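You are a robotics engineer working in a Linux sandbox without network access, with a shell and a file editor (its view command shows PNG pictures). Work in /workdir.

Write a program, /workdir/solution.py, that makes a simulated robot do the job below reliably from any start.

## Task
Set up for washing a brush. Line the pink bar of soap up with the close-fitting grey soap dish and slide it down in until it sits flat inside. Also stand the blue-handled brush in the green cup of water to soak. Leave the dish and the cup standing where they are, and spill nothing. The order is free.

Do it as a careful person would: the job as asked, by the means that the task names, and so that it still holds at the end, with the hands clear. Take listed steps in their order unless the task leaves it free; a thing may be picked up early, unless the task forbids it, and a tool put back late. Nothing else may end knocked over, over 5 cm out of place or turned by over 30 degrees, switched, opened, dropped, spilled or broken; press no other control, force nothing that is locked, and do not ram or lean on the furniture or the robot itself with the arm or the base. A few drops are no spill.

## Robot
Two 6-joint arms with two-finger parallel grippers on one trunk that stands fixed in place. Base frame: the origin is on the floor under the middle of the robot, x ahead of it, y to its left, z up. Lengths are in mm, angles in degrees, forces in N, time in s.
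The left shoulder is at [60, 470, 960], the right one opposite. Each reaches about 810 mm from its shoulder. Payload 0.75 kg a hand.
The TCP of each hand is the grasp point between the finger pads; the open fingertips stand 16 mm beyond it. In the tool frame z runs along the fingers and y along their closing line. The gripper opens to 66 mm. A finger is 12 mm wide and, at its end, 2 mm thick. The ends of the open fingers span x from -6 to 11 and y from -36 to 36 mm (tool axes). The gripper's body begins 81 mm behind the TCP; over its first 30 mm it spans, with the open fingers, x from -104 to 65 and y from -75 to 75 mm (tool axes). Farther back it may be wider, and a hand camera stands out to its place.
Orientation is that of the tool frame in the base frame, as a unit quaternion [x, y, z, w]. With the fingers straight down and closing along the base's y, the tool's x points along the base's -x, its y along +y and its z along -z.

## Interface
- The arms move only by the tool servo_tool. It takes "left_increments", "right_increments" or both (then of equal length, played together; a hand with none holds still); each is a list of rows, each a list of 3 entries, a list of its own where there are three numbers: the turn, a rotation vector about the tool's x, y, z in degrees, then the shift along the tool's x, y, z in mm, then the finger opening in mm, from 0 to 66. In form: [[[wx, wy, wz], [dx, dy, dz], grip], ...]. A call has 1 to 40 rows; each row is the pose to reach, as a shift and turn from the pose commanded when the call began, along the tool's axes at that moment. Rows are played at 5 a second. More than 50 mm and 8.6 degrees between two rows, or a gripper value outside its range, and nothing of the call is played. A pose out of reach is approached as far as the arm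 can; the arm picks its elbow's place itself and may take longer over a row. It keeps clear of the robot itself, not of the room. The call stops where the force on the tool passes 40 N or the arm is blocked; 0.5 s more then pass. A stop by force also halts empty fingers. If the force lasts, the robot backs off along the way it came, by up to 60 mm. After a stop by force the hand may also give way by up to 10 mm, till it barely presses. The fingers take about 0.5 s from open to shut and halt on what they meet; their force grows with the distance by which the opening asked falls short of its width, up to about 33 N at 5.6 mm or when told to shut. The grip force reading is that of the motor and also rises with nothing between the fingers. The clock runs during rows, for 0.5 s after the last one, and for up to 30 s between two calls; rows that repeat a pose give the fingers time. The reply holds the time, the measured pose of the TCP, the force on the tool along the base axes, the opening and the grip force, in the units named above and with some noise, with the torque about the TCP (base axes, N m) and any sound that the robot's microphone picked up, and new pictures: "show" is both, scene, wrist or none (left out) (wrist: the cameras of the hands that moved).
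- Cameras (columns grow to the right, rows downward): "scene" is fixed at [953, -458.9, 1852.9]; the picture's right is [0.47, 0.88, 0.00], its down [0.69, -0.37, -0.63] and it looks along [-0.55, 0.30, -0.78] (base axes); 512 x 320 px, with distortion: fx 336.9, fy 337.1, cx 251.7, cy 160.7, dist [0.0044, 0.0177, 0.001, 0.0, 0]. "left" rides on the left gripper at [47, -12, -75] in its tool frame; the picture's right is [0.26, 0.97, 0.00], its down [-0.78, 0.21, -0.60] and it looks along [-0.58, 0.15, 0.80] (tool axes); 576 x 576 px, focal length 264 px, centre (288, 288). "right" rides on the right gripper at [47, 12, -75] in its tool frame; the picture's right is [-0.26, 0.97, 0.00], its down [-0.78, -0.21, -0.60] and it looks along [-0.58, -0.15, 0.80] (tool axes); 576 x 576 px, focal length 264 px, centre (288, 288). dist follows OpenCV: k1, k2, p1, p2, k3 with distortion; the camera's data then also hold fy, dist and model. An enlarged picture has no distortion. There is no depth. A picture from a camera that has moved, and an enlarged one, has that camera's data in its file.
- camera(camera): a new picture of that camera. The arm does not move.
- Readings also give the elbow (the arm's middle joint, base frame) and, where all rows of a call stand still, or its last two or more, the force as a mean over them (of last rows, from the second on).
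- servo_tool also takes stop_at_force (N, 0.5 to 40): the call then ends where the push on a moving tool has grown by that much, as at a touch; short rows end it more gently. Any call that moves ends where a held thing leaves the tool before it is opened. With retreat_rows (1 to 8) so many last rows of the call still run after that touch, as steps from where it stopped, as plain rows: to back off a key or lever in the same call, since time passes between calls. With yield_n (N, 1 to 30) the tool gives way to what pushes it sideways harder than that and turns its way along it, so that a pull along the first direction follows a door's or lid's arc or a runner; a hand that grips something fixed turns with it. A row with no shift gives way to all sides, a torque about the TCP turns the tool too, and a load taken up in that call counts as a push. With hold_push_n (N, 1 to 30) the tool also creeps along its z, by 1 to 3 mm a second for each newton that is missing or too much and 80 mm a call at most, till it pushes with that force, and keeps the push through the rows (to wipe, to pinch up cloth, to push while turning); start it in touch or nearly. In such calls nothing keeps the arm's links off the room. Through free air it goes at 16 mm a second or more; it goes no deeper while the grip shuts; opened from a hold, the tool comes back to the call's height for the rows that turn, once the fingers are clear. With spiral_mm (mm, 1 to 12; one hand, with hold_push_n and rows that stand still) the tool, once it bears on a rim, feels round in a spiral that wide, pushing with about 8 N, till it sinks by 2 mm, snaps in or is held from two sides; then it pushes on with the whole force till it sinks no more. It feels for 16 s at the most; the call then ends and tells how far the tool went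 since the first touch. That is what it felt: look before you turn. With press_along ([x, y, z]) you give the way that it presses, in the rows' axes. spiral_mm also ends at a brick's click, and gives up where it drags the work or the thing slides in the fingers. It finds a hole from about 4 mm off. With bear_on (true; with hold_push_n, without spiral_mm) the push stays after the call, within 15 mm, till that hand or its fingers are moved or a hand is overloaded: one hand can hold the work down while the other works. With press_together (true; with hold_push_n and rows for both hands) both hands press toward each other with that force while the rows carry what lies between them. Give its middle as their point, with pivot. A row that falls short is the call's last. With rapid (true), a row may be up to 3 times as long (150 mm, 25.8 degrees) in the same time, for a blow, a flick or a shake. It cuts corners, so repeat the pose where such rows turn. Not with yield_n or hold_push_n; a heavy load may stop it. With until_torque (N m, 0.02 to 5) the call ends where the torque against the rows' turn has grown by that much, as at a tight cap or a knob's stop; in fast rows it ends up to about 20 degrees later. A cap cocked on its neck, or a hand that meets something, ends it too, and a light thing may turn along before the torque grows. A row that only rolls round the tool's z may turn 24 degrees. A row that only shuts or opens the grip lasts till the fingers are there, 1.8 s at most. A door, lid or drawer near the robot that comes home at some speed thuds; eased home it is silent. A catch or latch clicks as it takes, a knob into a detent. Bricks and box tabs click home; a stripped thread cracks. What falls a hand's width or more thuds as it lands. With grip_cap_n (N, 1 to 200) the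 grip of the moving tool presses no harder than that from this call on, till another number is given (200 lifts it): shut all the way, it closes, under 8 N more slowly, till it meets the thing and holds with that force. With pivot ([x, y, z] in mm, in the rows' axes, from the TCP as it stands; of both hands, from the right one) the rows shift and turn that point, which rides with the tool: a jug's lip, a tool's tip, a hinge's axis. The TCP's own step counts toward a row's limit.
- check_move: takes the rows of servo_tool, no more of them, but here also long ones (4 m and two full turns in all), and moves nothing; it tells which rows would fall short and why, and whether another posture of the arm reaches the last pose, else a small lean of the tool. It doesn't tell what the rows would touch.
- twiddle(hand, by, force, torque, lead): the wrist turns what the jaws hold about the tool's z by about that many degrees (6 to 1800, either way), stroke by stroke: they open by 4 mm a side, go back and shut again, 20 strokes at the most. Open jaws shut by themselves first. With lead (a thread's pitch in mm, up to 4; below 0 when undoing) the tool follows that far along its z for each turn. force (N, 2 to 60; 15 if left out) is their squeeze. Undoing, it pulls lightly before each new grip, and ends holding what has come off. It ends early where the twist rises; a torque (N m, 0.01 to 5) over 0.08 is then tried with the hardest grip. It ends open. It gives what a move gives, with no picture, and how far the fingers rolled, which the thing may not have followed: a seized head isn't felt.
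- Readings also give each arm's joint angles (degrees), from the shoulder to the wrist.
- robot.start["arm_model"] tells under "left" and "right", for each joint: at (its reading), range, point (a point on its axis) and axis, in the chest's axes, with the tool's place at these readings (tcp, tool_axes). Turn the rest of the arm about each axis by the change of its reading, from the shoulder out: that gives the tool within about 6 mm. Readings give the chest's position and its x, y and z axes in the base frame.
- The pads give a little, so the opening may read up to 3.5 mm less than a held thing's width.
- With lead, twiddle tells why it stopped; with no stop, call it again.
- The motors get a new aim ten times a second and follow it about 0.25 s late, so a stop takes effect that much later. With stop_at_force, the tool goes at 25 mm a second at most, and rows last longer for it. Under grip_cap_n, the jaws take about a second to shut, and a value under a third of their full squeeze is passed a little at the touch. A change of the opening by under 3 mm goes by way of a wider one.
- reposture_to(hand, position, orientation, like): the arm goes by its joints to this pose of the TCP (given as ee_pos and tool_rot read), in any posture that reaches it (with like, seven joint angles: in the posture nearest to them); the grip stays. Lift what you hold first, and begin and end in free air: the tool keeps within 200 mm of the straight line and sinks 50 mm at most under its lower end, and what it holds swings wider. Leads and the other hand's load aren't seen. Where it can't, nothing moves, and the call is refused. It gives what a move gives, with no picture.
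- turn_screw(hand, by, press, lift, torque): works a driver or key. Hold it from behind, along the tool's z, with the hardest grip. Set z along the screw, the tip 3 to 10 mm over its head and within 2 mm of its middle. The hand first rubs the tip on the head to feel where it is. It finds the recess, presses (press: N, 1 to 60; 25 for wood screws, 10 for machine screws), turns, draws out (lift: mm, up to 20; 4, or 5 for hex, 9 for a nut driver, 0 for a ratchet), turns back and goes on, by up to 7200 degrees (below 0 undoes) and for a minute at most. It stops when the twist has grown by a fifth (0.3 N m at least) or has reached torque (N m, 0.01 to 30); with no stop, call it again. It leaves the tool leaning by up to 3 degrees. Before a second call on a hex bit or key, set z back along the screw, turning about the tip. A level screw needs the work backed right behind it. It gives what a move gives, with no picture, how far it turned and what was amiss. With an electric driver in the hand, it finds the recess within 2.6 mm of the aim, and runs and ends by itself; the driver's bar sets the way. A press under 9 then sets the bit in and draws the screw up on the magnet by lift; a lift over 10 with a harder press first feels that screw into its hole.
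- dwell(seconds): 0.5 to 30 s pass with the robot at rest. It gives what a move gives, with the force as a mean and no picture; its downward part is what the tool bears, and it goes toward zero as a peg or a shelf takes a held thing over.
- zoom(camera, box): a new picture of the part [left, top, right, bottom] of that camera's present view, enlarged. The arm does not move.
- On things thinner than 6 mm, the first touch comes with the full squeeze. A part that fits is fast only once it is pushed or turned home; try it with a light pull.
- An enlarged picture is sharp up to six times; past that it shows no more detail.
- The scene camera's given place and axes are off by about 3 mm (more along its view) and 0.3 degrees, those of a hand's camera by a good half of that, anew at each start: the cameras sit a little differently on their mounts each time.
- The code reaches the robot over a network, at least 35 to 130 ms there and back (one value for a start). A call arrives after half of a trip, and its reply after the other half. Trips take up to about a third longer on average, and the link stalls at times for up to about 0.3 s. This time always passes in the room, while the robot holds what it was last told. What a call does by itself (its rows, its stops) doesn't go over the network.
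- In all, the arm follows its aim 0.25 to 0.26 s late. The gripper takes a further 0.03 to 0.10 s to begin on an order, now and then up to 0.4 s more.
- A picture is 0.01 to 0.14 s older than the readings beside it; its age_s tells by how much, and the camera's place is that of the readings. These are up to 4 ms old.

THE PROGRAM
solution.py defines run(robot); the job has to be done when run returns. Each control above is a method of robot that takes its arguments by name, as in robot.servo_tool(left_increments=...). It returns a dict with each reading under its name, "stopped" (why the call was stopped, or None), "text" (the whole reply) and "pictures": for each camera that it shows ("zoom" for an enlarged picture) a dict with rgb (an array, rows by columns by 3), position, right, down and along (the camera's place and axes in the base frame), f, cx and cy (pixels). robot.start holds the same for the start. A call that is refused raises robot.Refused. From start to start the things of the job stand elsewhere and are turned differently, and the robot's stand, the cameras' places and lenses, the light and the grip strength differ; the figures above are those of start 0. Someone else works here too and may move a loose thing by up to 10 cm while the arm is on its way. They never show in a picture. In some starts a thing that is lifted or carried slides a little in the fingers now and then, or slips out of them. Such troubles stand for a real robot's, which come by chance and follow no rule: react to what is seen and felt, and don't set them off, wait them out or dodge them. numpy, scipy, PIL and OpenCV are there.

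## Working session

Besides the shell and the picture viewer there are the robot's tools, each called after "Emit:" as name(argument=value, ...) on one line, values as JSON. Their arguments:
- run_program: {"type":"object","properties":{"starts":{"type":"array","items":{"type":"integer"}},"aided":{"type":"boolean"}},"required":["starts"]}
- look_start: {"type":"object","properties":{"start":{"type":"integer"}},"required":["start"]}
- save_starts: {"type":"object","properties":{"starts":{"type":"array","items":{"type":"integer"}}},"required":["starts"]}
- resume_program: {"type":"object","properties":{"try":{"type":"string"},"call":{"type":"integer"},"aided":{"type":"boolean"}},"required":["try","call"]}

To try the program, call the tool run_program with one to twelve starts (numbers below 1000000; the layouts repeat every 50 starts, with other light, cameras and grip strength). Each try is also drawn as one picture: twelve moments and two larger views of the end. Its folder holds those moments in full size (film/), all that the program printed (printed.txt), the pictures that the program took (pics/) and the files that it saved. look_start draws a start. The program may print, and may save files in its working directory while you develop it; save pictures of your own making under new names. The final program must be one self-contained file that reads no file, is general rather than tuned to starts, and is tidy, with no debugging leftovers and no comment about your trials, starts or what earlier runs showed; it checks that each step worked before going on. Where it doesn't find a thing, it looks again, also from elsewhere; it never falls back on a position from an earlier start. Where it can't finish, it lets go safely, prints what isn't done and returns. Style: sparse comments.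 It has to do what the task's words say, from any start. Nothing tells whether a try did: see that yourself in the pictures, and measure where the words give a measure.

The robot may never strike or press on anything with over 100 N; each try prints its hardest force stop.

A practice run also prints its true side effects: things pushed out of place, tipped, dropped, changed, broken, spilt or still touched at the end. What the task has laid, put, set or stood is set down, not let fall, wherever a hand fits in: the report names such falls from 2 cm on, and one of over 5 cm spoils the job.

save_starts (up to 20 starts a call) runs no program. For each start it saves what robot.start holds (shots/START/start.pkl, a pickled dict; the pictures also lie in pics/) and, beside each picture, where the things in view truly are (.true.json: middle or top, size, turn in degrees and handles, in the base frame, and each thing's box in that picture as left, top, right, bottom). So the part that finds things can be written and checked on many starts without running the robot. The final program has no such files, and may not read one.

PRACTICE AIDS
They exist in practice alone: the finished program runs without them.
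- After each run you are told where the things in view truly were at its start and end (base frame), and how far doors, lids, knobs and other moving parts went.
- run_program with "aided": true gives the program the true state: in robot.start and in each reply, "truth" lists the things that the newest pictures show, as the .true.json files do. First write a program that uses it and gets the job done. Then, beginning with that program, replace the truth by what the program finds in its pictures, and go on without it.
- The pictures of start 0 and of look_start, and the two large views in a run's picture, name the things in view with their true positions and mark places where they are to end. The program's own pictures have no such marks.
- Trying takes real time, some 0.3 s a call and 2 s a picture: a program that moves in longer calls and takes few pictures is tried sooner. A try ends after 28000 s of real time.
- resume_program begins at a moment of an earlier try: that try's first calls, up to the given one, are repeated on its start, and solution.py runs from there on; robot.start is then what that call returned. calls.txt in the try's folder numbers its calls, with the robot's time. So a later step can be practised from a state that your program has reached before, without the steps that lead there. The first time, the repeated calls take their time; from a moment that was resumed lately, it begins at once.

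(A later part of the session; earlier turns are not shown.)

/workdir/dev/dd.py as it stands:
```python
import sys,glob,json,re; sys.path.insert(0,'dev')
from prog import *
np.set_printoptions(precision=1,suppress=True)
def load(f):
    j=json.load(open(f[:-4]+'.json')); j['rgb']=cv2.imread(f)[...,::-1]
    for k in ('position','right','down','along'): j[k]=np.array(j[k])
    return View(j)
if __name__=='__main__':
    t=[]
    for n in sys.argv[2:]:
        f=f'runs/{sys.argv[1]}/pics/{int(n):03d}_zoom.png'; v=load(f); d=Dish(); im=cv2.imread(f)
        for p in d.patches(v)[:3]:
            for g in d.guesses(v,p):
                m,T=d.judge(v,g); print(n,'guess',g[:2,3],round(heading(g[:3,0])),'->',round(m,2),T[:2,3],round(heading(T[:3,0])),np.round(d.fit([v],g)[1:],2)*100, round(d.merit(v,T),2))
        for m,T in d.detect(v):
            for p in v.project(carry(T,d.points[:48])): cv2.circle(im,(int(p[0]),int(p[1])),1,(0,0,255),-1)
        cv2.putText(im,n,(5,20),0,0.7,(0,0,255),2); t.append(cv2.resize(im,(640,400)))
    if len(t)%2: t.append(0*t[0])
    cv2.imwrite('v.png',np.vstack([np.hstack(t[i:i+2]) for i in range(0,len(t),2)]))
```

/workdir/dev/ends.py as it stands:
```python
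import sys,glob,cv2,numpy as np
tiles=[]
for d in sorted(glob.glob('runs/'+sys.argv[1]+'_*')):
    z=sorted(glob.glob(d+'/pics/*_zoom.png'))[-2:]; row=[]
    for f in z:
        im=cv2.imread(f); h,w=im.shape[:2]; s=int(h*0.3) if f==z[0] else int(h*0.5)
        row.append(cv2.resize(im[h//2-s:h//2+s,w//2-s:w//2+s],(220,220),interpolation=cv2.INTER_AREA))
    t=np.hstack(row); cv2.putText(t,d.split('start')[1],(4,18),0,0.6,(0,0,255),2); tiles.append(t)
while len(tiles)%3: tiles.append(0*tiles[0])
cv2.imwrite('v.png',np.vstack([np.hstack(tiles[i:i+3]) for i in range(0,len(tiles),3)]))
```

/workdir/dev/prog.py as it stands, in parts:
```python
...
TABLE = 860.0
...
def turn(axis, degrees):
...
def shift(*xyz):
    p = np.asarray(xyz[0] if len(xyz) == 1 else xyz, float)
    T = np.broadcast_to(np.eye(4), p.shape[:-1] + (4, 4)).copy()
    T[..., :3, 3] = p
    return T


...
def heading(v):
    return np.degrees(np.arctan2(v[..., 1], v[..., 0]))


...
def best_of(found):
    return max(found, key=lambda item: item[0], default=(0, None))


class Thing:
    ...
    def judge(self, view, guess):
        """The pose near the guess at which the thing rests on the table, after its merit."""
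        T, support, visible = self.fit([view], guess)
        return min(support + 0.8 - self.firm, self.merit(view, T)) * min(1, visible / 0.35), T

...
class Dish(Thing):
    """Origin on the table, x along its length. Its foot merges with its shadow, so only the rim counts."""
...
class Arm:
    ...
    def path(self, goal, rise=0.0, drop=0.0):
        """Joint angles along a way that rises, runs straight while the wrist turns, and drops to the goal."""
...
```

View /workdir/v.png

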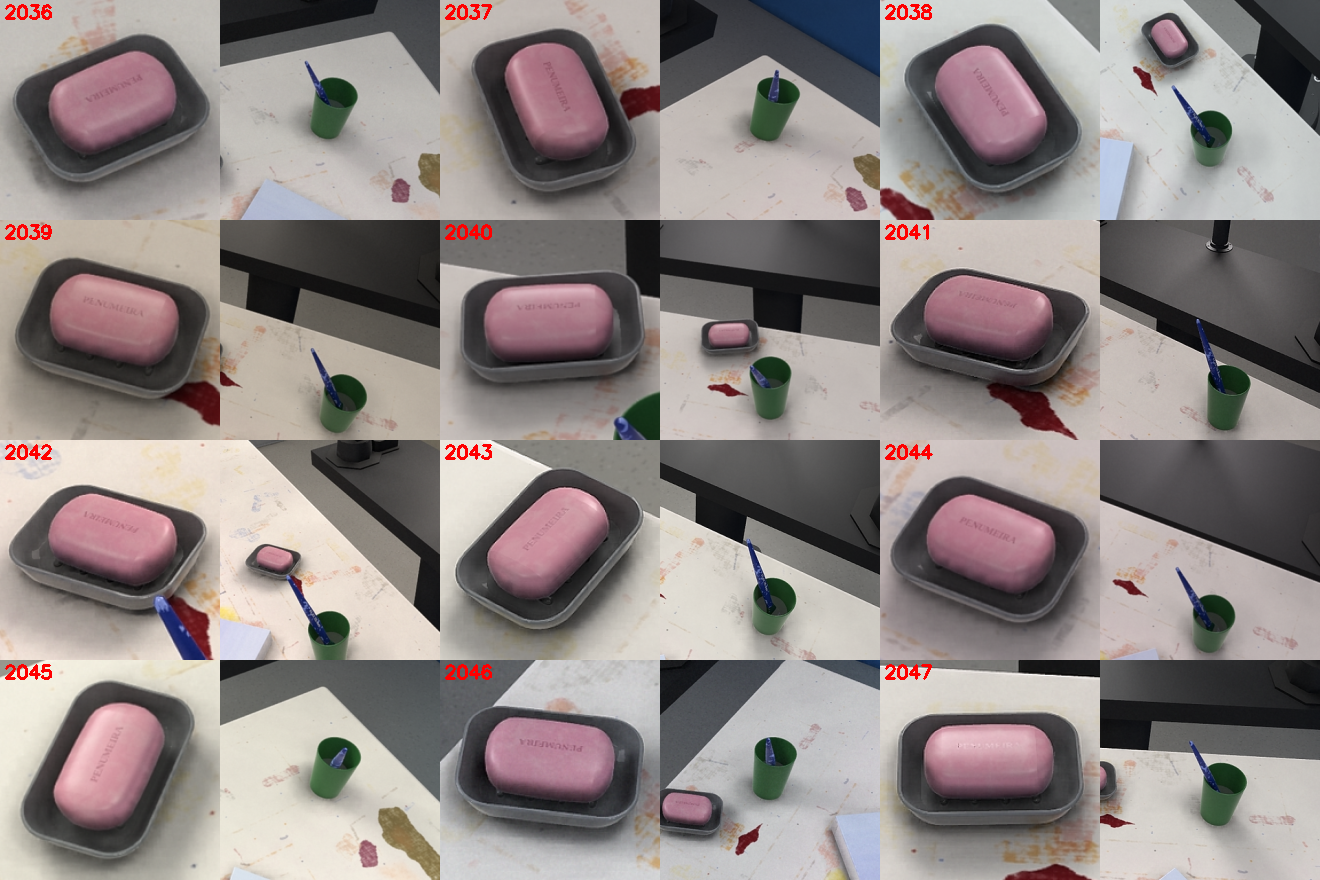

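Emit:
run_program(starts=[2048,2049,2050,2051,2052,2053,2054,2055,2056,2057,2058,2059])

```text
start 2048: the program ran to its end; ended at 232 s after 181 calls; force stops 0; side effects: none; picture: runs/062_start2048/film.png
truly, at the start (base frame, mm): brush soap middle [626.0, -204.0, 875.0], turned -59.0 degrees; soap dish top [600.0, -70.0, 870.0], turned 0.0 degrees; blue flat brush middle [586.0, 94.0, 866.0], turned 102.0 degrees; mixing cup middle [556.0, 247.0, 910.0], turned 107.0 degrees; blue flat brush bristles middle [564.0, 197.0, 864.0], turned to 0.4 degrees (shut 0.0, open 55.0)
truly, at the end (base frame, mm): brush soap middle [599.0, -68.0, 884.0], turned 4.0 degrees; soap dish top [600.0, -70.0, 870.0], turned 0.0 degrees; blue flat brush middle [577.0, 222.0, 972.0], turned 130.0 degrees; mixing cup middle [556.0, 247.0, 910.0], turned 107.0 degrees
truly, parts that move: blue flat brush bristles turns from 0 (shut) to 55 (open) degrees: 0.4 at the start, -1.2 to 0.5 on the way, 0.4 at the end; wide flat brush bristles turns from 0 (shut) to 55 (open) degrees: 0.6 at the start, 0.6 to 0.6 on the way, 0.6 at the end; mist bottle button slides from 0 (shut) to 6 (open) mm: -0 at the start, -0 to -0 on the way, -0 at the end
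Working on the soap.
Setback: the soap is not where it was.
Working on the soap.
Working on the brush.
Working on the brush.
Setback: it slipped out.
Working on the brush.
Done: the soap lies in the dish and the brush stands in the cup.

start 2049: the program ran to its end; ended at 221 s after 190 calls; force stops 0; side effects: none; picture: runs/062_start2049/film.png
truly, at the start (base frame, mm): brush soap middle [573.0, -303.0, 875.0], turned -92.0 degrees; soap dish top [555.0, -132.0, 870.0], turned 36.0 degrees; blue flat brush middle [496.0, 130.0, 866.0], turned 144.0 degrees; mixing cup middle [433.0, 293.0, 910.0], turned 174.0 degrees; blue flat brush bristles middle [411.0, 191.0, 864.0], turned to 0.4 degrees (shut 0.0, open 55.0)
truly, at the end (base frame, mm): brush soap middle [556.0, -132.0, 884.0], turned -144.0 degrees; soap dish top [555.0, -132.0, 870.0], turned 36.0 degrees; blue flat brush middle [417.0, 264.0, 972.0], turned 61.0 degrees; mixing cup middle [433.0, 293.0, 910.0], turned 174.0 degrees
truly, parts that move: blue flat brush bristles turns from 0 (shut) to 55 (open) degrees: 0.4 at the start, 0 to 0.4 on the way, 0.2 at the end; wide flat brush bristles turns from 0 (shut) to 55 (open) degrees: 0.6 at the start, 0.6 to 0.6 on the way, 0.6 at the end; mist bottle button slides from 0 (shut) to 6 (open) mm: -0 at the start, -0 to -0 on the way, -0 at the end
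Working on the soap.
Setback: it slipped out.
Working on the soap.
Setback: it slipped out.
Working on the soap.
Setback: it slipped out.
Working on the soap.
Working on the brush.
Done: the soap lies in the dish and the brush stands in the cup.

start 2050: the program ran to its end; ended at 197 s after 160 calls; force stops 0; side effects: none; picture: runs/062_start2050/film.png
truly, at the start (base frame, mm): brush soap middle [555.0, -266.0, 875.0], turned -43.0 degrees; soap dish top [416.0, -173.0, 870.0], turned 48.0 degrees; blue flat brush middle [566.0, 24.0, 866.0], turned -124.0 degrees; mixing cup middle [578.0, 333.0, 910.0], turned -23.0 degrees; blue flat brush bristles middle [507.0, -63.0, 864.0], turned to 0.4 degrees (shut 0.0, open 55.0); soap dish middle [416.0, -173.0, 872.0], turned 48.0 degrees
truly, at the end (base frame, mm): brush soap middle [419.0, -173.0, 884.0], turned -134.0 degrees; soap dish top [416.0, -173.0, 870.0], turned 48.0 degrees; blue flat brush middle [599.0, 307.0, 972.0], turned 128.0 degrees; mixing cup middle [578.0, 333.0, 910.0], turned -23.0 degrees; soap dish middle [416.0, -173.0, 872.0], turned 48.0 degrees
truly, parts that move: blue flat brush bristles turns from 0 (shut) to 55 (open) degrees: 0.4 at the start, 0 to 0.4 on the way, 0.4 at the end; wide flat brush bristles turns from 0 (shut) to 55 (open) degrees: 0.6 at the start, 0.6 to 0.6 on the way, 0.6 at the end; mist bottle button slides from 0 (shut) to 6 (open) mm: -0 at the start, -0 to -0 on the way, -0 at the end
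Working on the soap.
Setback: the soap is not where it was.
Working on the soap.
Working on the brush.
Working on the brush.
Done: the soap lies in the dish and the brush stands in the cup.

start 2051: the program ran to its end; ended at 207 s after 167 calls; force stops 0; side effects: none; picture: runs/062_start2051/film.png
truly, at the start (base frame, mm): brush soap middle [563.0, -288.0, 875.0], turned -6.0 degrees; soap dish top [538.0, -132.0, 870.0], turned -61.0 degrees; blue flat brush middle [400.0, -2.0, 866.0], turned -70.0 degrees; mixing cup middle [472.0, 303.0, 910.0], turned -165.0 degrees; blue flat brush bristles middle [437.0, -100.0, 864.0], turned to 0.4 degrees (shut 0.0, open 55.0); soap dish middle [538.0, -132.0, 872.0], turned -61.0 degrees
truly, at the end (base frame, mm): brush soap middle [536.0, -134.0, 884.0], turned 116.0 degrees; soap dish top [536.0, -133.0, 870.0], turned -62.0 degrees; blue flat brush middle [462.0, 271.0, 973.0], turned 76.0 degrees; mixing cup middle [472.0, 303.0, 910.0], turned -165.0 degrees
truly, parts that move: blue flat brush bristles turns from 0 (shut) to 55 (open) degrees: 0.4 at the start, 0 to 0.4 on the way, 0.4 at the end; wide flat brush bristles turns from 0 (shut) to 55 (open) degrees: 0.6 at the start, 0.6 to 0.6 on the way, 0.6 at the end; mist bottle button slides from 0 (shut) to 6 (open) mm: -0 at the start, -0 to -0 on the way, -0 at the end
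Working on the soap.
Setback: the soap is not where it was.
Working on the soap.
Working on the soap.
Working on the brush.
Done: the soap lies in the dish and the brush stands in the cup.

start 2052: the program ran to its end; ended at 190 s after 154 calls; force stops 0; side effects: none; picture: runs/062_start2052/film.png
truly, at the start (base frame, mm): brush soap middle [457.0, -263.0, 875.0], turned 29.0 degrees; soap dish top [529.0, -86.0, 870.0], turned -139.0 degrees; blue flat brush middle [487.0, 33.0, 866.0], turned -168.0 degrees; mixing cup middle [520.0, 174.0, 910.0], turned -138.0 degrees; blue flat brush bristles middle [384.0, 11.0, 864.0], turned to 0.4 degrees (shut 0.0, open 55.0); soap dish middle [529.0, -86.0, 872.0], turned -139.0 degrees
truly, at the end (base frame, mm): brush soap middle [533.0, -90.0, 884.0], turned 47.0 degrees; soap dish top [534.0, -92.0, 870.0], turned -134.0 degrees; blue flat brush middle [537.0, 145.0, 972.0], turned 121.0 degrees; mixing cup middle [520.0, 174.0, 910.0], turned -138.0 degrees
truly, parts that move: blue flat brush bristles turns from 0 (shut) to 55 (open) degrees: 0.4 at the start, -35.3 to 16.2 on the way, 0.3 at the end; wide flat brush bristles turns from 0 (shut) to 55 (open) degrees: 0.6 at the start, 0.6 to 0.6 on the way, 0.6 at the end
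Working on the soap.
Working on the brush.
Setback: it slipped out.
Working on the brush.
Done: the soap lies in the dish and the brush stands in the cup.

start 2053: the program ran to its end; ended at 121 s after 99 calls; force stops 0; side effects: none; picture: runs/062_start2053/film.png
truly, at the start (base frame, mm): brush soap middle [437.0, -225.0, 875.0], turned -174.0 degrees; soap dish top [522.0, -4.0, 870.0], turned -97.0 degrees; blue flat brush middle [432.0, 129.0, 866.0], turned 22.0 degrees; mixing cup middle [438.0, 237.0, 910.0], turned -14.0 degrees; blue flat brush bristles middle [529.0, 168.0, 864.0], turned to 0.4 degrees (shut 0.0, open 55.0); soap dish middle [522.0, -4.0, 872.0], turned -97.0 degrees
truly, at the end (base frame, mm): brush soap middle [522.0, -3.0, 884.0], turned -100.0 degrees; soap dish top [522.0, -4.0, 870.0], turned -97.0 degrees; blue flat brush middle [424.0, 207.0, 972.0], turned 65.0 degrees; mixing cup middle [438.0, 237.0, 910.0], turned -14.0 degrees
truly, parts that move: blue flat brush bristles turns from 0 (shut) to 55 (open) degrees: 0.4 at the start, 0 to 0.4 on the way, 0.4 at the end; wide flat brush bristles turns from 0 (shut) to 55 (open) degrees: 0.6 at the start, 0.6 to 0.6 on the way, 0.6 at the end
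Working on the soap.
Working on the brush.
Done: the soap lies in the dish and the brush stands in the cup.

start 2054: the program ran to its end; ended at 187 s after 146 calls; force stops 0; side effects: none; picture: runs/062_start2054/film.png
truly, at the start (base frame, mm): brush soap middle [510.0, -252.0, 875.0], turned 71.0 degrees; soap dish top [553.0, -12.0, 870.0], turned 179.0 degrees; blue flat brush middle [554.0, 194.0, 866.0], turned 179.0 degrees; mixing cup middle [575.0, 309.0, 910.0], turned -141.0 degrees; blue flat brush bristles middle [449.0, 195.0, 864.0], turned to 0.4 degrees (shut 0.0, open 55.0); soap dish middle [553.0, -12.0, 872.0], turned 179.0 degrees
truly, at the end (base frame, mm): brush soap middle [556.0, -11.0, 884.0], turned 0.0 degrees; soap dish top [553.0, -12.0, 870.0], turned 179.0 degrees; blue flat brush middle [584.0, 277.0, 972.0], turned 106.0 degrees; mixing cup middle [575.0, 309.0, 910.0], turned -141.0 degrees
truly, parts that move: blue flat brush bristles turns from 0 (shut) to 55 (open) degrees: 0.4 at the start, 0 to 0.4 on the way, 0.2 at the end; wide flat brush bristles turns from 0 (shut) to 55 (open) degrees: 0.6 at the start, 0.6 to 0.6 on the way, 0.6 at the end
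Working on the soap.
Working on the brush.
Working on the brush.
Done: the soap lies in the dish and the brush stands in the cup.

start 2055: the program ran to its end; ended at 122 s after 101 calls; force stops 0; side effects: none; picture: runs/062_start2055/film.png
truly, at the start (base frame, mm): brush soap middle [422.0, -210.0, 875.0], turned 1.0 degrees; soap dish top [456.0, -32.0, 870.0], turned -124.0 degrees; blue flat brush middle [432.0, 232.0, 866.0], turned -126.0 degrees; mixing cup middle [557.0, 167.0, 910.0], turned -104.0 degrees; blue flat brush bristles middle [371.0, 147.0, 864.0], turned to 0.4 degrees (shut 0.0, open 55.0); soap dish middle [456.0, -32.0, 872.0], turned -124.0 degrees
truly, at the end (base frame, mm): brush soap middle [457.0, -32.0, 884.0], turned 56.0 degrees; soap dish top [456.0, -32.0, 870.0], turned -124.0 degrees; blue flat brush middle [575.0, 139.0, 973.0], turned 121.0 degrees; mixing cup middle [557.0, 167.0, 910.0], turned -104.0 degrees
truly, parts that move: blue flat brush bristles turns from 0 (shut) to 55 (open) degrees: 0.4 at the start, 0 to 0.4 on the way, 0.3 at the end; wide flat brush bristles turns from 0 (shut) to 55 (open) degrees: 0.6 at the start, 0.6 to 0.6 on the way, 0.6 at the end
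Working on the soap.
Working on the brush.
Done: the soap lies in the dish and the brush stands in the cup.

start 2056: the program ran to its end; ended at 253 s after 212 calls; force stops 0; side effects: none; picture: runs/062_start2056/film.png
truly, at the start (base frame, mm): brush soap middle [402.0, -241.0, 875.0], turned 137.0 degrees; soap dish top [542.0, -8.0, 870.0], turned -161.0 degrees; blue flat brush middle [391.0, 263.0, 866.0], turned -105.0 degrees; mixing cup middle [516.0, 301.0, 910.0], turned 5.0 degrees; blue flat brush bristles middle [363.0, 162.0, 864.0], turned to 0.4 degrees (shut 0.0, open 55.0); soap dish middle [542.0, -8.0, 872.0], turned -161.0 degrees
truly, at the end (base frame, mm): brush soap middle [542.0, -8.0, 884.0], turned -159.0 degrees; soap dish top [542.0, -8.0, 870.0], turned -161.0 degrees; blue flat brush middle [524.0, 269.0, 973.0], turned 102.0 degrees; mixing cup middle [516.0, 301.0, 910.0], turned 5.0 degrees
truly, parts that move: blue flat brush bristles turns from 0 (shut) to 55 (open) degrees: 0.4 at the start, -0.5 to 0.5 on the way, -0.5 at the end; wide flat brush bristles turns from 0 (shut) to 55 (open) degrees: 0.6 at the start, 0.6 to 0.6 on the way, 0.6 at the end
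Working on the soap.
Working on the brush.
Setback: the brush is not where it was.
Working on the brush.
Setback: it slipped out.
Working on the brush.
Setback: it slipped out.
Working on the brush.
Setback: it slipped out.
Working on the brush.
Done: the soap lies in the dish and the brush stands in the cup.

start 2057: the program ran to its end; ended at 152 s after 121 calls; force stops 0; side effects: none; picture: runs/062_start2057/film.png
truly, at the start (base frame, mm): brush soap middle [510.0, -222.0, 875.0], turned 87.0 degrees; soap dish top [461.0, -47.0, 870.0], turned 148.0 degrees; blue flat brush middle [388.0, 292.0, 866.0], turned -76.0 degrees; mixing cup middle [531.0, 249.0, 910.0], turned 53.0 degrees; blue flat brush bristles middle [413.0, 190.0, 864.0], turned to 0.4 degrees (shut 0.0, open 55.0); soap dish middle [461.0, -47.0, 872.0], turned 148.0 degrees; wide flat brush middle [620.0, -448.0, 866.0], turned 83.0 degrees
truly, at the end (base frame, mm): brush soap middle [462.0, -45.0, 884.0], turned -33.0 degrees; soap dish top [461.0, -47.0, 870.0], turned 148.0 degrees; blue flat brush middle [537.0, 216.0, 973.0], turned 99.0 degrees; mixing cup middle [531.0, 249.0, 910.0], turned 53.0 degrees; wide flat brush middle [620.0, -448.0, 866.0], turned 83.0 degrees
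truly, parts that move: blue flat brush bristles turns from 0 (shut) to 55 (open) degrees: 0.4 at the start, 0 to 0.4 on the way, 0.4 at the end; wide flat brush bristles turns from 0 (shut) to 55 (open) degrees: 0.6 at the start, 0.6 to 0.6 on the way, 0.6 at the end; mist bottle button slides from 0 (shut) to 6 (open) mm: -0 at the start, -0 to -0 on the way, -0 at the end
Working on the soap.
Setback: the soap is not where it was.
Working on the soap.
Working on the brush.
Done: the soap lies in the dish and the brush stands in the cup.

start 2058: the program ran to its end; ended at 131 s after 103 calls; force stops 0; side effects: none; picture: runs/062_start2058/film.png
truly, at the start (base frame, mm): brush soap middle [424.0, -196.0, 875.0], turned -45.0 degrees; soap dish top [544.0, 27.0, 870.0], turned -107.0 degrees; blue flat brush middle [443.0, 162.0, 866.0], turned 161.0 degrees; mixing cup middle [488.0, 265.0, 910.0], turned -96.0 degrees; blue flat brush bristles middle [343.0, 195.0, 864.0], turned to 0.4 degrees (shut 0.0, open 55.0); soap dish middle [544.0, 27.0, 872.0], turned -107.0 degrees
truly, at the end (base frame, mm): brush soap middle [543.0, 28.0, 884.0], turned 73.0 degrees; soap dish top [544.0, 27.0, 870.0], turned -107.0 degrees; blue flat brush middle [486.0, 232.0, 972.0], turned 90.0 degrees; mixing cup middle [488.0, 265.0, 910.0], turned -96.0 degrees
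truly, parts that move: blue flat brush bristles turns from 0 (shut) to 55 (open) degrees: 0.4 at the start, 0 to 0.4 on the way, 0.4 at the end; wide flat brush bristles turns from 0 (shut) to 55 (open) degrees: 0.6 at the start, 0.6 to 0.6 on the way, 0.6 at the end
Working on the soap.
Working on the brush.
Done: the soap lies in the dish and the brush stands in the cup.

start 2059: the program ran to its end; ended at 183 s after 138 calls; force stops 0; side effects: none; picture: runs/062_start2059/film.png
truly, at the start (base frame, mm): brush soap middle [457.0, -349.0, 875.0], turned 163.0 degrees; soap dish top [428.0, -146.0, 870.0], turned -169.0 degrees; blue flat brush middle [468.0, -13.0, 866.0], turned 163.0 degrees; mixing cup middle [507.0, 128.0, 910.0], turned -130.0 degrees; blue flat brush bristles middle [368.0, 18.0, 864.0], turned to 0.4 degrees (shut 0.0, open 55.0); soap dish middle [428.0, -146.0, 872.0], turned -169.0 degrees
truly, at the end (base frame, mm): brush soap middle [427.0, -147.0, 884.0], turned -170.0 degrees; soap dish top [428.0, -146.0, 870.0], turned -169.0 degrees; blue flat brush middle [515.0, 96.0, 972.0], turned 105.0 degrees; mixing cup middle [507.0, 128.0, 910.0], turned -130.0 degrees
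truly, parts that move: blue flat brush bristles turns from 0 (shut) to 55 (open) degrees: 0.4 at the start, 0 to 0.4 on the way, 0.4 at the end; wide flat brush bristles turns from 0 (shut) to 55 (open) degrees: 0.6 at the start, 0.6 to 0.6 on the way, 0.6 at the end
Working on the soap.
Working on the brush.
Working on the brush.
Done: the soap lies in the dish and the brush stands in the cup.
```

Emit:
run_program(starts=[2060,2061,2062,2063,2064,2065,2066,2067,2068,2069,2070,2071])

```text
start 2060: the program ran to its end; ended at 122 s after 100 calls; force stops 0; side effects: none; picture: runs/063_start2060/film.png
truly, at the start (base frame, mm): brush soap middle [394.0, -358.0, 875.0], turned 84.0 degrees; soap dish top [437.0, -177.0, 870.0], turned 137.0 degrees; blue flat brush middle [364.0, 51.0, 866.0], turned -71.0 degrees; mixing cup middle [522.0, 223.0, 910.0], turned -81.0 degrees; blue flat brush bristles middle [398.0, -49.0, 864.0], turned to 0.4 degrees (shut 0.0, open 55.0); soap dish middle [437.0, -177.0, 872.0], turned 137.0 degrees
truly, at the end (base frame, mm): brush soap middle [435.0, -176.0, 884.0], turned 137.0 degrees; soap dish top [437.0, -177.0, 870.0], turned 137.0 degrees; blue flat brush middle [523.0, 190.0, 973.0], turned 91.0 degrees; mixing cup middle [522.0, 223.0, 910.0], turned -81.0 degrees; soap dish middle [437.0, -177.0, 872.0], turned 137.0 degrees; wide flat brush middle [620.0, -548.0, 866.0], turned 83.0 degrees; wide flat brush bristles middle [633.0, -434.0, 866.0], turned to 0.6 degrees (shut 0.0, open 55.0)
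truly, parts that move: blue flat brush bristles turns from 0 (shut) to 55 (open) degrees: 0.4 at the start, 0 to 0.4 on the way, 0.2 at the end; wide flat brush bristles turns from 0 (shut) to 55 (open) degrees: 0.6 at the start, 0.6 to 0.6 on the way, 0.6 at the end
Working on the soap.
Working on the brush.
Done: the soap lies in the dish and the brush stands in the cup.

start 2061: the program ran to its end; ended at 238 s after 189 calls; force stops 0; side effects: none; picture: runs/063_start2061/film.png
truly, at the start (base frame, mm): brush soap middle [590.0, -365.0, 875.0], turned -58.0 degrees; soap dish top [612.0, 2.0, 870.0], turned -53.0 degrees; blue flat brush middle [473.0, 17.0, 866.0], turned 78.0 degrees; mixing cup middle [605.0, 164.0, 910.0], turned -74.0 degrees; blue flat brush bristles middle [495.0, 120.0, 864.0], turned to 0.4 degrees (shut 0.0, open 55.0); soap dish middle [612.0, 2.0, 872.0], turned -53.0 degrees
truly, at the end (base frame, mm): brush soap middle [612.0, -4.0, 884.0], turned 126.0 degrees; soap dish top [612.0, 2.0, 870.0], turned -53.0 degrees; blue flat brush middle [604.0, 131.0, 973.0], turned 92.0 degrees; mixing cup middle [605.0, 164.0, 910.0], turned -74.0 degrees
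truly, parts that move: blue flat brush bristles turns from 0 (shut) to 55 (open) degrees: 0.4 at the start, 0 to 0.4 on the way, 0.3 at the end; wide flat brush bristles turns from 0 (shut) to 55 (open) degrees: 0.6 at the start, 0.6 to 0.6 on the way, 0.6 at the end; mist bottle button slides from 0 (shut) to 6 (open) mm: -0 at the start, -0 to -0 on the way, -0 at the end
Working on the soap.
Working on the soap.
Working on the soap.
Working on the brush.
Done: the soap lies in the dish and the brush stands in the cup.

start 2062: the program ran to its end; ended at 109 s after 98 calls; force stops 0; side effects: none; picture: runs/063_start2062/film.png
truly, at the start (base frame, mm): brush soap middle [458.0, -185.0, 875.0], turned -164.0 degrees; soap dish top [500.0, -70.0, 870.0], turned 0.0 degrees; blue flat brush middle [501.0, 59.0, 866.0], turned 147.0 degrees; mixing cup middle [542.0, 326.0, 910.0], turned -148.0 degrees; blue flat brush bristles middle [412.0, 115.0, 864.0], turned to 0.4 degrees (shut 0.0, open 55.0); soap dish middle [500.0, -70.0, 872.0], turned 0.0 degrees
truly, at the end (base frame, mm): brush soap middle [498.0, -70.0, 884.0], turned 177.0 degrees; soap dish top [500.0, -69.0, 870.0], turned 0.0 degrees; blue flat brush middle [572.0, 340.0, 973.0], turned -159.0 degrees; mixing cup middle [542.0, 326.0, 910.0], turned -148.0 degrees; wide flat brush middle [620.0, -498.0, 866.0], turned 83.0 degrees
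truly, parts that move: blue flat brush bristles turns from 0 (shut) to 55 (open) degrees: 0.4 at the start, -0.9 to 0.4 on the way, 0.2 at the end; wide flat brush bristles turns from 0 (shut) to 55 (open) degrees: 0.6 at the start, 0.6 to 0.6 on the way, 0.6 at the end
Working on the soap.
Working on the brush.
Done: the soap lies in the dish and the brush stands in the cup.

start 2063: the program ran to its end; ended at 203 s after 177 calls; force stops 0; side effects: none; picture: runs/063_start2063/film.png
truly, at the start (base frame, mm): brush soap middle [502.0, -192.0, 875.0], turned -74.0 degrees; soap dish top [538.0, -3.0, 870.0], turned 81.0 degrees; blue flat brush middle [343.0, 200.0, 866.0], turned -101.0 degrees; mixing cup middle [439.0, 368.0, 910.0], turned -159.0 degrees; blue flat brush bristles middle [323.0, 97.0, 864.0], turned to 0.4 degrees (shut 0.0, open 55.0); soap dish middle [538.0, -3.0, 872.0], turned 81.0 degrees; wide flat brush middle [620.0, -498.0, 866.0], turned 83.0 degrees
truly, at the end (base frame, mm): brush soap middle [538.0, 0.0, 884.0], turned -97.0 degrees; soap dish top [538.0, -3.0, 870.0], turned 80.0 degrees; blue flat brush middle [438.0, 335.0, 972.0], turned 90.0 degrees; mixing cup middle [439.0, 368.0, 910.0], turned -159.0 degrees; wide flat brush middle [620.0, -498.0, 866.0], turned 83.0 degrees
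truly, parts that move: blue flat brush bristles turns from 0 (shut) to 55 (open) degrees: 0.4 at the start, 0 to 0.4 on the way, 0.4 at the end; wide flat brush bristles turns from 0 (shut) to 55 (open) degrees: 0.6 at the start, 0.6 to 0.6 on the way, 0.6 at the end; mist bottle button slides from 0 (shut) to 6 (open) mm: -0 at the start, -0 to -0 on the way, -0 at the end
Working on the soap.
Setback: the soap is not where it was.
Working on the soap.
Working on the soap.
Working on the brush.
Done: the soap lies in the dish and the brush stands in the cup.

start 2064: the program ran to its end; ended at 105 s after 94 calls; force stops 0; side effects: none; picture: runs/063_start2064/film.png
truly, at the start (base frame, mm): brush soap middle [427.0, -245.0, 875.0], turned -170.0 degrees; soap dish top [414.0, -33.0, 870.0], turned 61.0 degrees; blue flat brush middle [232.0, -13.0, 866.0], turned 92.0 degrees; mixing cup middle [389.0, 153.0, 910.0], turned -3.0 degrees; blue flat brush bristles middle [227.0, 92.0, 864.0], turned to 0.4 degrees (shut 0.0, open 55.0); soap dish middle [414.0, -33.0, 872.0], turned 61.0 degrees
truly, at the end (base frame, mm): brush soap middle [416.0, -33.0, 884.0], turned -118.0 degrees; soap dish top [414.0, -33.0, 870.0], turned 61.0 degrees; blue flat brush middle [369.0, 127.0, 972.0], turned 53.0 degrees; mixing cup middle [389.0, 153.0, 910.0], turned -2.0 degrees; wide flat brush middle [520.0, -548.0, 866.0], turned 83.0 degrees; wide flat brush bristles middle [533.0, -434.0, 866.0], turned to 0.6 degrees (shut 0.0, open 55.0); cobalt blue paint tube middle [610.0, -559.0, 871.0], turned -72.0 degrees
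truly, parts that move: blue flat brush bristles turns from 0 (shut) to 55 (open) degrees: 0.4 at the start, 0 to 0.4 on the way, 0.4 at the end; wide flat brush bristles turns from 0 (shut) to 55 (open) degrees: 0.6 at the start, 0.6 to 0.6 on the way, 0.6 at the end; mist bottle button slides from 0 (shut) to 6 (open) mm: -0 at the start, -0 to -0 on the way, -0 at the end
Working on the soap.
Working on the brush.
Done: the soap lies in the dish and the brush stands in the cup.

start 2065: the program ran to its end; ended at 141 s after 124 calls; force stops 0; side effects: none; picture: runs/063_start2065/film.png
truly, at the start (base frame, mm): brush soap middle [522.0, -328.0, 875.0], turned -91.0 degrees; soap dish top [472.0, -32.0, 870.0], turned -68.0 degrees; blue flat brush middle [490.0, 126.0, 866.0], turned -144.0 degrees; mixing cup middle [478.0, 394.0, 910.0], turned 148.0 degrees; blue flat brush bristles middle [405.0, 64.0, 864.0], turned to 0.4 degrees (shut 0.0, open 55.0); soap dish middle [472.0, -32.0, 872.0], turned -68.0 degrees
truly, at the end (base frame, mm): brush soap middle [470.0, -33.0, 884.0], turned 110.0 degrees; soap dish top [472.0, -32.0, 870.0], turned -68.0 degrees; blue flat brush middle [475.0, 361.0, 972.0], turned 85.0 degrees; mixing cup middle [478.0, 394.0, 910.0], turned 148.0 degrees
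truly, parts that move: blue flat brush bristles turns from 0 (shut) to 55 (open) degrees: 0.4 at the start, 0 to 0.4 on the way, 0.4 at the end; wide flat brush bristles turns from 0 (shut) to 55 (open) degrees: 0.6 at the start, 0.6 to 0.6 on the way, 0.6 at the end
Working on the soap.
Setback: the soap is not where it was.
Working on the soap.
Working on the brush.
Done: the soap lies in the dish and the brush stands in the cup.

start 2066: the program ran to its end; ended at 129 s after 108 calls; force stops 0; side effects: none; picture: runs/063_start2066/film.png
truly, at the start (base frame, mm): brush soap middle [524.0, -331.0, 875.0], turned 87.0 degrees; soap dish top [478.0, -85.0, 870.0], turned -103.0 degrees; blue flat brush middle [386.0, 197.0, 866.0], turned -95.0 degrees; mixing cup middle [585.0, 309.0, 910.0], turned 28.0 degrees; blue flat brush bristles middle [377.0, 93.0, 864.0], turned to 0.4 degrees (shut 0.0, open 55.0); soap dish middle [478.0, -85.0, 872.0], turned -103.0 degrees
truly, at the end (base frame, mm): brush soap middle [480.0, -86.0, 884.0], turned -103.0 degrees; soap dish top [478.0, -85.0, 870.0], turned -103.0 degrees; blue flat brush middle [597.0, 278.0, 972.0], turned 114.0 degrees; mixing cup middle [585.0, 309.0, 910.0], turned 28.0 degrees
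truly, parts that move: blue flat brush bristles turns from 0 (shut) to 55 (open) degrees: 0.4 at the start, 0 to 0.5 on the way, 0.5 at the end; wide flat brush bristles turns from 0 (shut) to 55 (open) degrees: 0.6 at the start, 0.6 to 0.6 on the way, 0.6 at the end; mist bottle button slides from 0 (shut) to 6 (open) mm: -0 at the start, -0 to -0 on the way, -0 at the end
Working on the soap.
Working on the brush.
Done: the soap lies in the dish and the brush stands in the cup.

start 2067: the program ran to its end; ended at 112 s after 104 calls; force stops 0; side effects: none; picture: runs/063_start2067/film.png
truly, at the start (base frame, mm): brush soap middle [462.0, -353.0, 875.0], turned 111.0 degrees; soap dish top [518.0, -175.0, 870.0], turned -160.0 degrees; blue flat brush middle [375.0, 85.0, 866.0], turned 124.0 degrees; mixing cup middle [544.0, 318.0, 910.0], turned 16.0 degrees; blue flat brush bristles middle [315.0, 171.0, 864.0], turned to 0.4 degrees (shut 0.0, open 55.0); soap dish middle [518.0, -175.0, 872.0], turned -160.0 degrees
truly, at the end (base frame, mm): brush soap middle [519.0, -173.0, 884.0], turned 22.0 degrees; soap dish top [518.0, -175.0, 870.0], turned -160.0 degrees; blue flat brush middle [576.0, 324.0, 972.0], turned -169.0 degrees; mixing cup middle [544.0, 318.0, 910.0], turned 16.0 degrees; wide flat brush middle [620.0, -498.0, 866.0], turned 83.0 degrees
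truly, parts that move: blue flat brush bristles turns from 0 (shut) to 55 (open) degrees: 0.4 at the start, 0 to 0.4 on the way, 0.2 at the end; wide flat brush bristles turns from 0 (shut) to 55 (open) degrees: 0.6 at the start, 0.6 to 0.6 on the way, 0.6 at the end
Working on the soap.
Working on the brush.
Done: the soap lies in the dish and the brush stands in the cup.

start 2068: the program ran to its end; ended at 151 s after 124 calls; force stops 0; side effects: none; picture: runs/063_start2068/film.png
truly, at the start (base frame, mm): brush soap middle [426.0, -217.0, 875.0], turned -122.0 degrees; soap dish top [568.0, -50.0, 870.0], turned 86.0 degrees; blue flat brush middle [470.0, 115.0, 866.0], turned 137.0 degrees; mixing cup middle [506.0, 309.0, 910.0], turned 12.0 degrees; blue flat brush bristles middle [392.0, 186.0, 864.0], turned to 0.4 degrees (shut 0.0, open 55.0); soap dish middle [568.0, -50.0, 872.0], turned 86.0 degrees
truly, at the end (base frame, mm): brush soap middle [571.0, -50.0, 884.0], turned -95.0 degrees; soap dish top [568.0, -50.0, 870.0], turned 86.0 degrees; blue flat brush middle [503.0, 276.0, 973.0], turned 82.0 degrees; mixing cup middle [506.0, 309.0, 910.0], turned 12.0 degrees
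truly, parts that move: blue flat brush bristles turns from 0 (shut) to 55 (open) degrees: 0.4 at the start, -7.6 to 0.4 on the way, 0.4 at the end; wide flat brush bristles turns from 0 (shut) to 55 (open) degrees: 0.6 at the start, 0.6 to 0.6 on the way, 0.6 at the end
Working on the soap.
Working on the brush.
Setback: the brush is not where it was.
Working on the brush.
Done: the soap lies in the dish and the brush stands in the cup.

start 2069: the program ran to its end; ended at 112 s after 98 calls; force stops 0; side effects: none; picture: runs/063_start2069/film.png
truly, at the start (base frame, mm): brush soap middle [472.0, -228.0, 875.0], turned -104.0 degrees; soap dish top [484.0, -30.0, 870.0], turned -148.0 degrees; blue flat brush middle [336.0, 232.0, 866.0], turned -86.0 degrees; mixing cup middle [483.0, 249.0, 910.0], turned -90.0 degrees; blue flat brush bristles middle [343.0, 127.0, 864.0], turned to 0.4 degrees (shut 0.0, open 55.0); soap dish middle [484.0, -30.0, 872.0], turned -148.0 degrees
truly, at the end (base frame, mm): brush soap middle [485.0, -32.0, 884.0], turned -149.0 degrees; soap dish top [484.0, -30.0, 870.0], turned -148.0 degrees; blue flat brush middle [482.0, 216.0, 972.0], turned 88.0 degrees; mixing cup middle [483.0, 249.0, 910.0], turned -90.0 degrees; wide flat brush middle [620.0, -498.0, 866.0], turned 83.0 degrees
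truly, parts that move: blue flat brush bristles turns from 0 (shut) to 55 (open) degrees: 0.4 at the start, 0 to 0.4 on the way, 0.4 at the end; wide flat brush bristles turns from 0 (shut) to 55 (open) degrees: 0.6 at the start, 0.6 to 0.6 on the way, 0.6 at the end
Working on the soap.
Working on the brush.
Done: the soap lies in the dish and the brush stands in the cup.

start 2070: the program ran to its end; ended at 231 s after 183 calls; force stops 0; side effects: none; picture: runs/063_start2070/film.png
truly, at the start (base frame, mm): brush soap middle [552.0, -392.0, 875.0], turned -19.0 degrees; soap dish top [533.0, -176.0, 870.0], turned -64.0 degrees; blue flat brush middle [456.0, 120.0, 866.0], turned -118.0 degrees; mixing cup middle [589.0, 363.0, 910.0], turned 60.0 degrees; blue flat brush bristles middle [407.0, 27.0, 864.0], turned to 0.4 degrees (shut 0.0, open 55.0); soap dish middle [533.0, -176.0, 872.0], turned -64.0 degrees
truly, at the end (base frame, mm): brush soap middle [535.0, -174.0, 884.0], turned -65.0 degrees; soap dish top [533.0, -176.0, 870.0], turned -64.0 degrees; blue flat brush middle [609.0, 337.0, 973.0], turned 126.0 degrees; mixing cup middle [589.0, 363.0, 910.0], turned 60.0 degrees
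truly, parts that move: blue flat brush bristles turns from 0 (shut) to 55 (open) degrees: 0.4 at the start, 0 to 0.4 on the way, 0.3 at the end; wide flat brush bristles turns from 0 (shut) to 55 (open) degrees: 0.6 at the start, 0.6 to 0.6 on the way, 0.6 at the end; mist bottle button slides from 0 (shut) to 6 (open) mm: -0 at the start, -0 to -0 on the way, -0 at the end
Working on the soap.
Setback: it slipped out.
Working on the soap.
Setback: it slipped out.
Working on the soap.
Working on the brush.
Setback: it slipped out.
Working on the brush.
Done: the soap lies in the dish and the brush stands in the cup.

start 2071: the program ran to its end; ended at 128 s after 99 calls; force stops 0; side effects: none; picture: runs/063_start2071/film.png
truly, at the start (base frame, mm): brush soap middle [517.0, -227.0, 875.0], turned 74.0 degrees; soap dish top [537.0, -46.0, 870.0], turned 150.0 degrees; blue flat brush middle [471.0, 179.0, 866.0], turned -93.0 degrees; mixing cup middle [576.0, 109.0, 910.0], turned 43.0 degrees; blue flat brush bristles middle [465.0, 74.0, 864.0], turned to 0.4 degrees (shut 0.0, open 55.0); soap dish middle [537.0, -46.0, 872.0], turned 150.0 degrees
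truly, at the end (base frame, mm): brush soap middle [541.0, -44.0, 884.0], turned -28.0 degrees; soap dish top [537.0, -46.0, 870.0], turned 150.0 degrees; blue flat brush middle [609.0, 103.0, 972.0], turned 169.0 degrees; mixing cup middle [576.0, 109.0, 910.0], turned 43.0 degrees
truly, parts that move: blue flat brush bristles turns from 0 (shut) to 55 (open) degrees: 0.4 at the start, 0 to 0.4 on the way, 0.3 at the end; wide flat brush bristles turns from 0 (shut) to 55 (open) degrees: 0.6 at the start, 0.6 to 0.6 on the way, 0.6 at the end
Working on the soap.
Working on the brush.
Done: the soap lies in the dish and the brush stands in the cup.
```

```bash
cd /workdir && python dev/ends.py 062; cp v.png w0.png; python dev/ends.py 063; cp v.png w1.png; ls runs/062_start2052/pics | grep png | tr '\n' ' '; cat runs/062_start2052/calls.txt | sed -n 50,154p | tr '\n' ';'
```

```text
000_left.png 000_right.png 000_scene.png 003_zoom.png 004_zoom.png 005_zoom.png 006_zoom.png 007_zoom.png 008_zoom.png 009_zoom.png 010_left.png 012_right.png 013_zoom.png 014_zoom.png 015_zoom.png 016_zoom.png 017_zoom.png 018_zoom.png 021_right.png 022_zoom.png 027_right.png 028_zoom.png 030_right.png 031_zoom.png 035_right.png 036_zoom.png 037_zoom.png 040_right.png 041_zoom.png 046_right.png 047_zoom.png 049_right.png 050_zoom.png 057_right.png 058_zoom.png 063_zoom.png 064_zoom.png 065_zoom.png 066_zoom.png 067_zoom.png 073_left.png 074_zoom.png 079_left.png 080_zoom.png 083_left.png 087_left.png 088_zoom.png 090_zoom.png 099_zoom.png 100_zoom.png 101_zoom.png 103_zoom.png 104_zoom.png 105_zoom.png 106_zoom.png 107_zoom.png 108_zoom.png 109_zoom.png 110_zoom.png 111_zoom.png 112_zoom.png 113_zoom.png 115_left.png 118_left.png 123_left.png 124_zoom.png 126_left.png 127_zoom.png 131_left.png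 132_zoom.png 134_left.png 135_zoom.png 139_left.png 140_zoom.png 141_zoom.png 148_left.png 149_zoom.png 153_left.png 154_zoom.png 159_left.png 160_zoom.png 164_left.png 165_zoom.png 171_left.png 172_zoom.png 178_zoom.png 179_zoom.png 180_zoom.png 181_zoom.png 50 48.8 s zoom;51 53.9 s servo_tool;52 54.7 s reposture_to;53 56.7 s servo_tool;54 56.8 s zoom;55 57.0 s zoom;56 57.1 s zoom;57 57.2 s zoom;58 57.3 s zoom;59 59.4 s servo_tool;60 63.2 s servo_tool;61 66.8 s servo_tool;62 66.9 s camera;63 67.6 s zoom;64 70.3 s servo_tool;65 71.7 s servo_tool;66 73.3 s servo_tool;67 73.4 s camera;68 74.0 s zoom;69 76.8 s servo_tool;70 78.3 s servo_tool;71 78.4 s camera;72 80.6 s servo_tool;73 83.2 s servo_tool;74 83.3 s camera;75 83.9 s zoom;76 84.0 s zoom;77 88.7 s servo_tool;78 90.5 s servo_tool;79 95.8 s servo_tool;80 97.2 s servo_tool;81 98.1 s reposture_to;82 100.5 s servo_tool;83 100.6 s zoom;84 100.7 s zoom;85 100.8 s zoom;86 101.0 s zoom;87 101.1 s zoom;88 101.2 s zoom;89 101.4 s zoom;90 101.5 s zoom;91 101.6 s zoom;92 101.7 s zoom;93 101.8 s zoom;94 101.9 s zoom;95 102.0 s zoom;96 102.7 s zoom;97 105.5 s servo_tool;98 105.6 s camera;99 109.5 s servo_tool;100 109.8 s camera;101 112.2 s reposture_to;102 114.3 s servo_tool;103 119.7 s servo_tool;104 119.8 s camera;105 120.5 s zoom;106 122.4 s servo_tool;107 122.5 s camera;108 123.2 s zoom;109 126.1 s servo_tool;110 127.5 s servo_tool;111 127.5 s camera;112 128.2 s zoom;113 130.2 s servo_tool;114 130.3 s camera;115 130.9 s zoom;116 132.7 s servo_tool;117 135.3 s servo_tool;118 135.4 s camera;119 136.0 s zoom;120 136.2 s zoom;121 141.1 s servo_tool;122 145.9 s servo_tool;123 147.5 s servo_tool;124 150.1 s servo_tool;125 150.2 s camera;126 151.0 s zoom;127 154.1 s servo_tool;128 155.7 s servo_tool;129 157.3 s servo_tool;130 157.4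 s camera;131 158.2 s zoom;132 160.9 s servo_tool;133 162.3 s servo_tool;134 163.9 s servo_tool;135 164.0 s camera;136 164.8 s zoom;137 166.9 s servo_tool;138 168.3 s servo_tool;139 168.4 s camera;140 169.2 s zoom;141 171.9 s servo_tool;142 173.3 s servo_tool;143 175.1 s servo_tool;144 178.0 s servo_tool;145 178.1 s camera;146 178.9 s zoom;147 182.5 s servo_tool;148 185.5 s servo_tool;149 186.3 s reposture_to;150 189.0 s servo_tool;151 189.1 s zoom;152 189.2 s zoom;153 189.3 s zoom;154 189.5 s zoom;
```

View /workdir/runs/062_start2052/film.png

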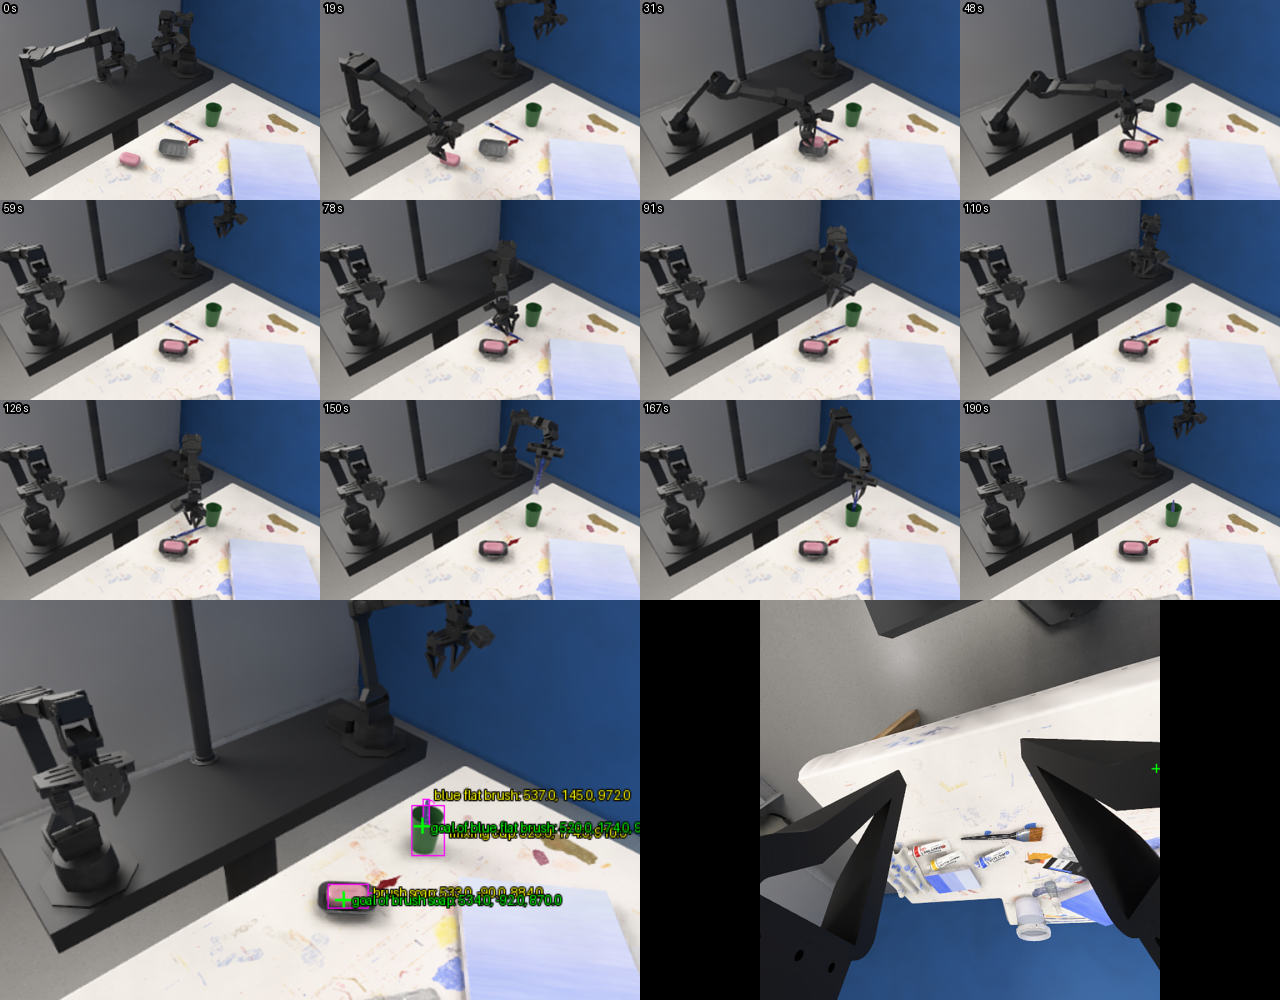

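```bash
cd /workdir && python - <<'E'
import sys; sys.path.insert(0,'dev')
from dd import *
for n in (16,58,64,65,66,100,101,179):
    v=load(f'runs/062_start2052/pics/{n:03d}_zoom.png'); d=Dish()
    m,T=best_of([d.judge(v,shift(x,y,TABLE)@turn('z',a)) for x,y,a in ((529,-86,41),(534,-92,46))]); print(n,round(m,2),T[:2,3],round(heading(T[:3,0]),1))
a=cv2.imread('w0.png'); b=cv2.imread('w1.png'); cv2.imwrite('v.png',np.vstack([a,b]))
E
```

```text
16 1.0 [539.  -83.2] 42.1
58 1.0 [537.7 -84. ] 40.7
64 1.0 [537.7 -83.7] 40.9
65 1.0 [537.8 -83.3] 40.9
66 1.0 [538.  -83.6] 40.9
100 1.0 [538.1 -84.1] 41.3
101 1.0 [538.2 -84. ] 41.4
179 1.0 [542.9 -89.2] 46.5
```

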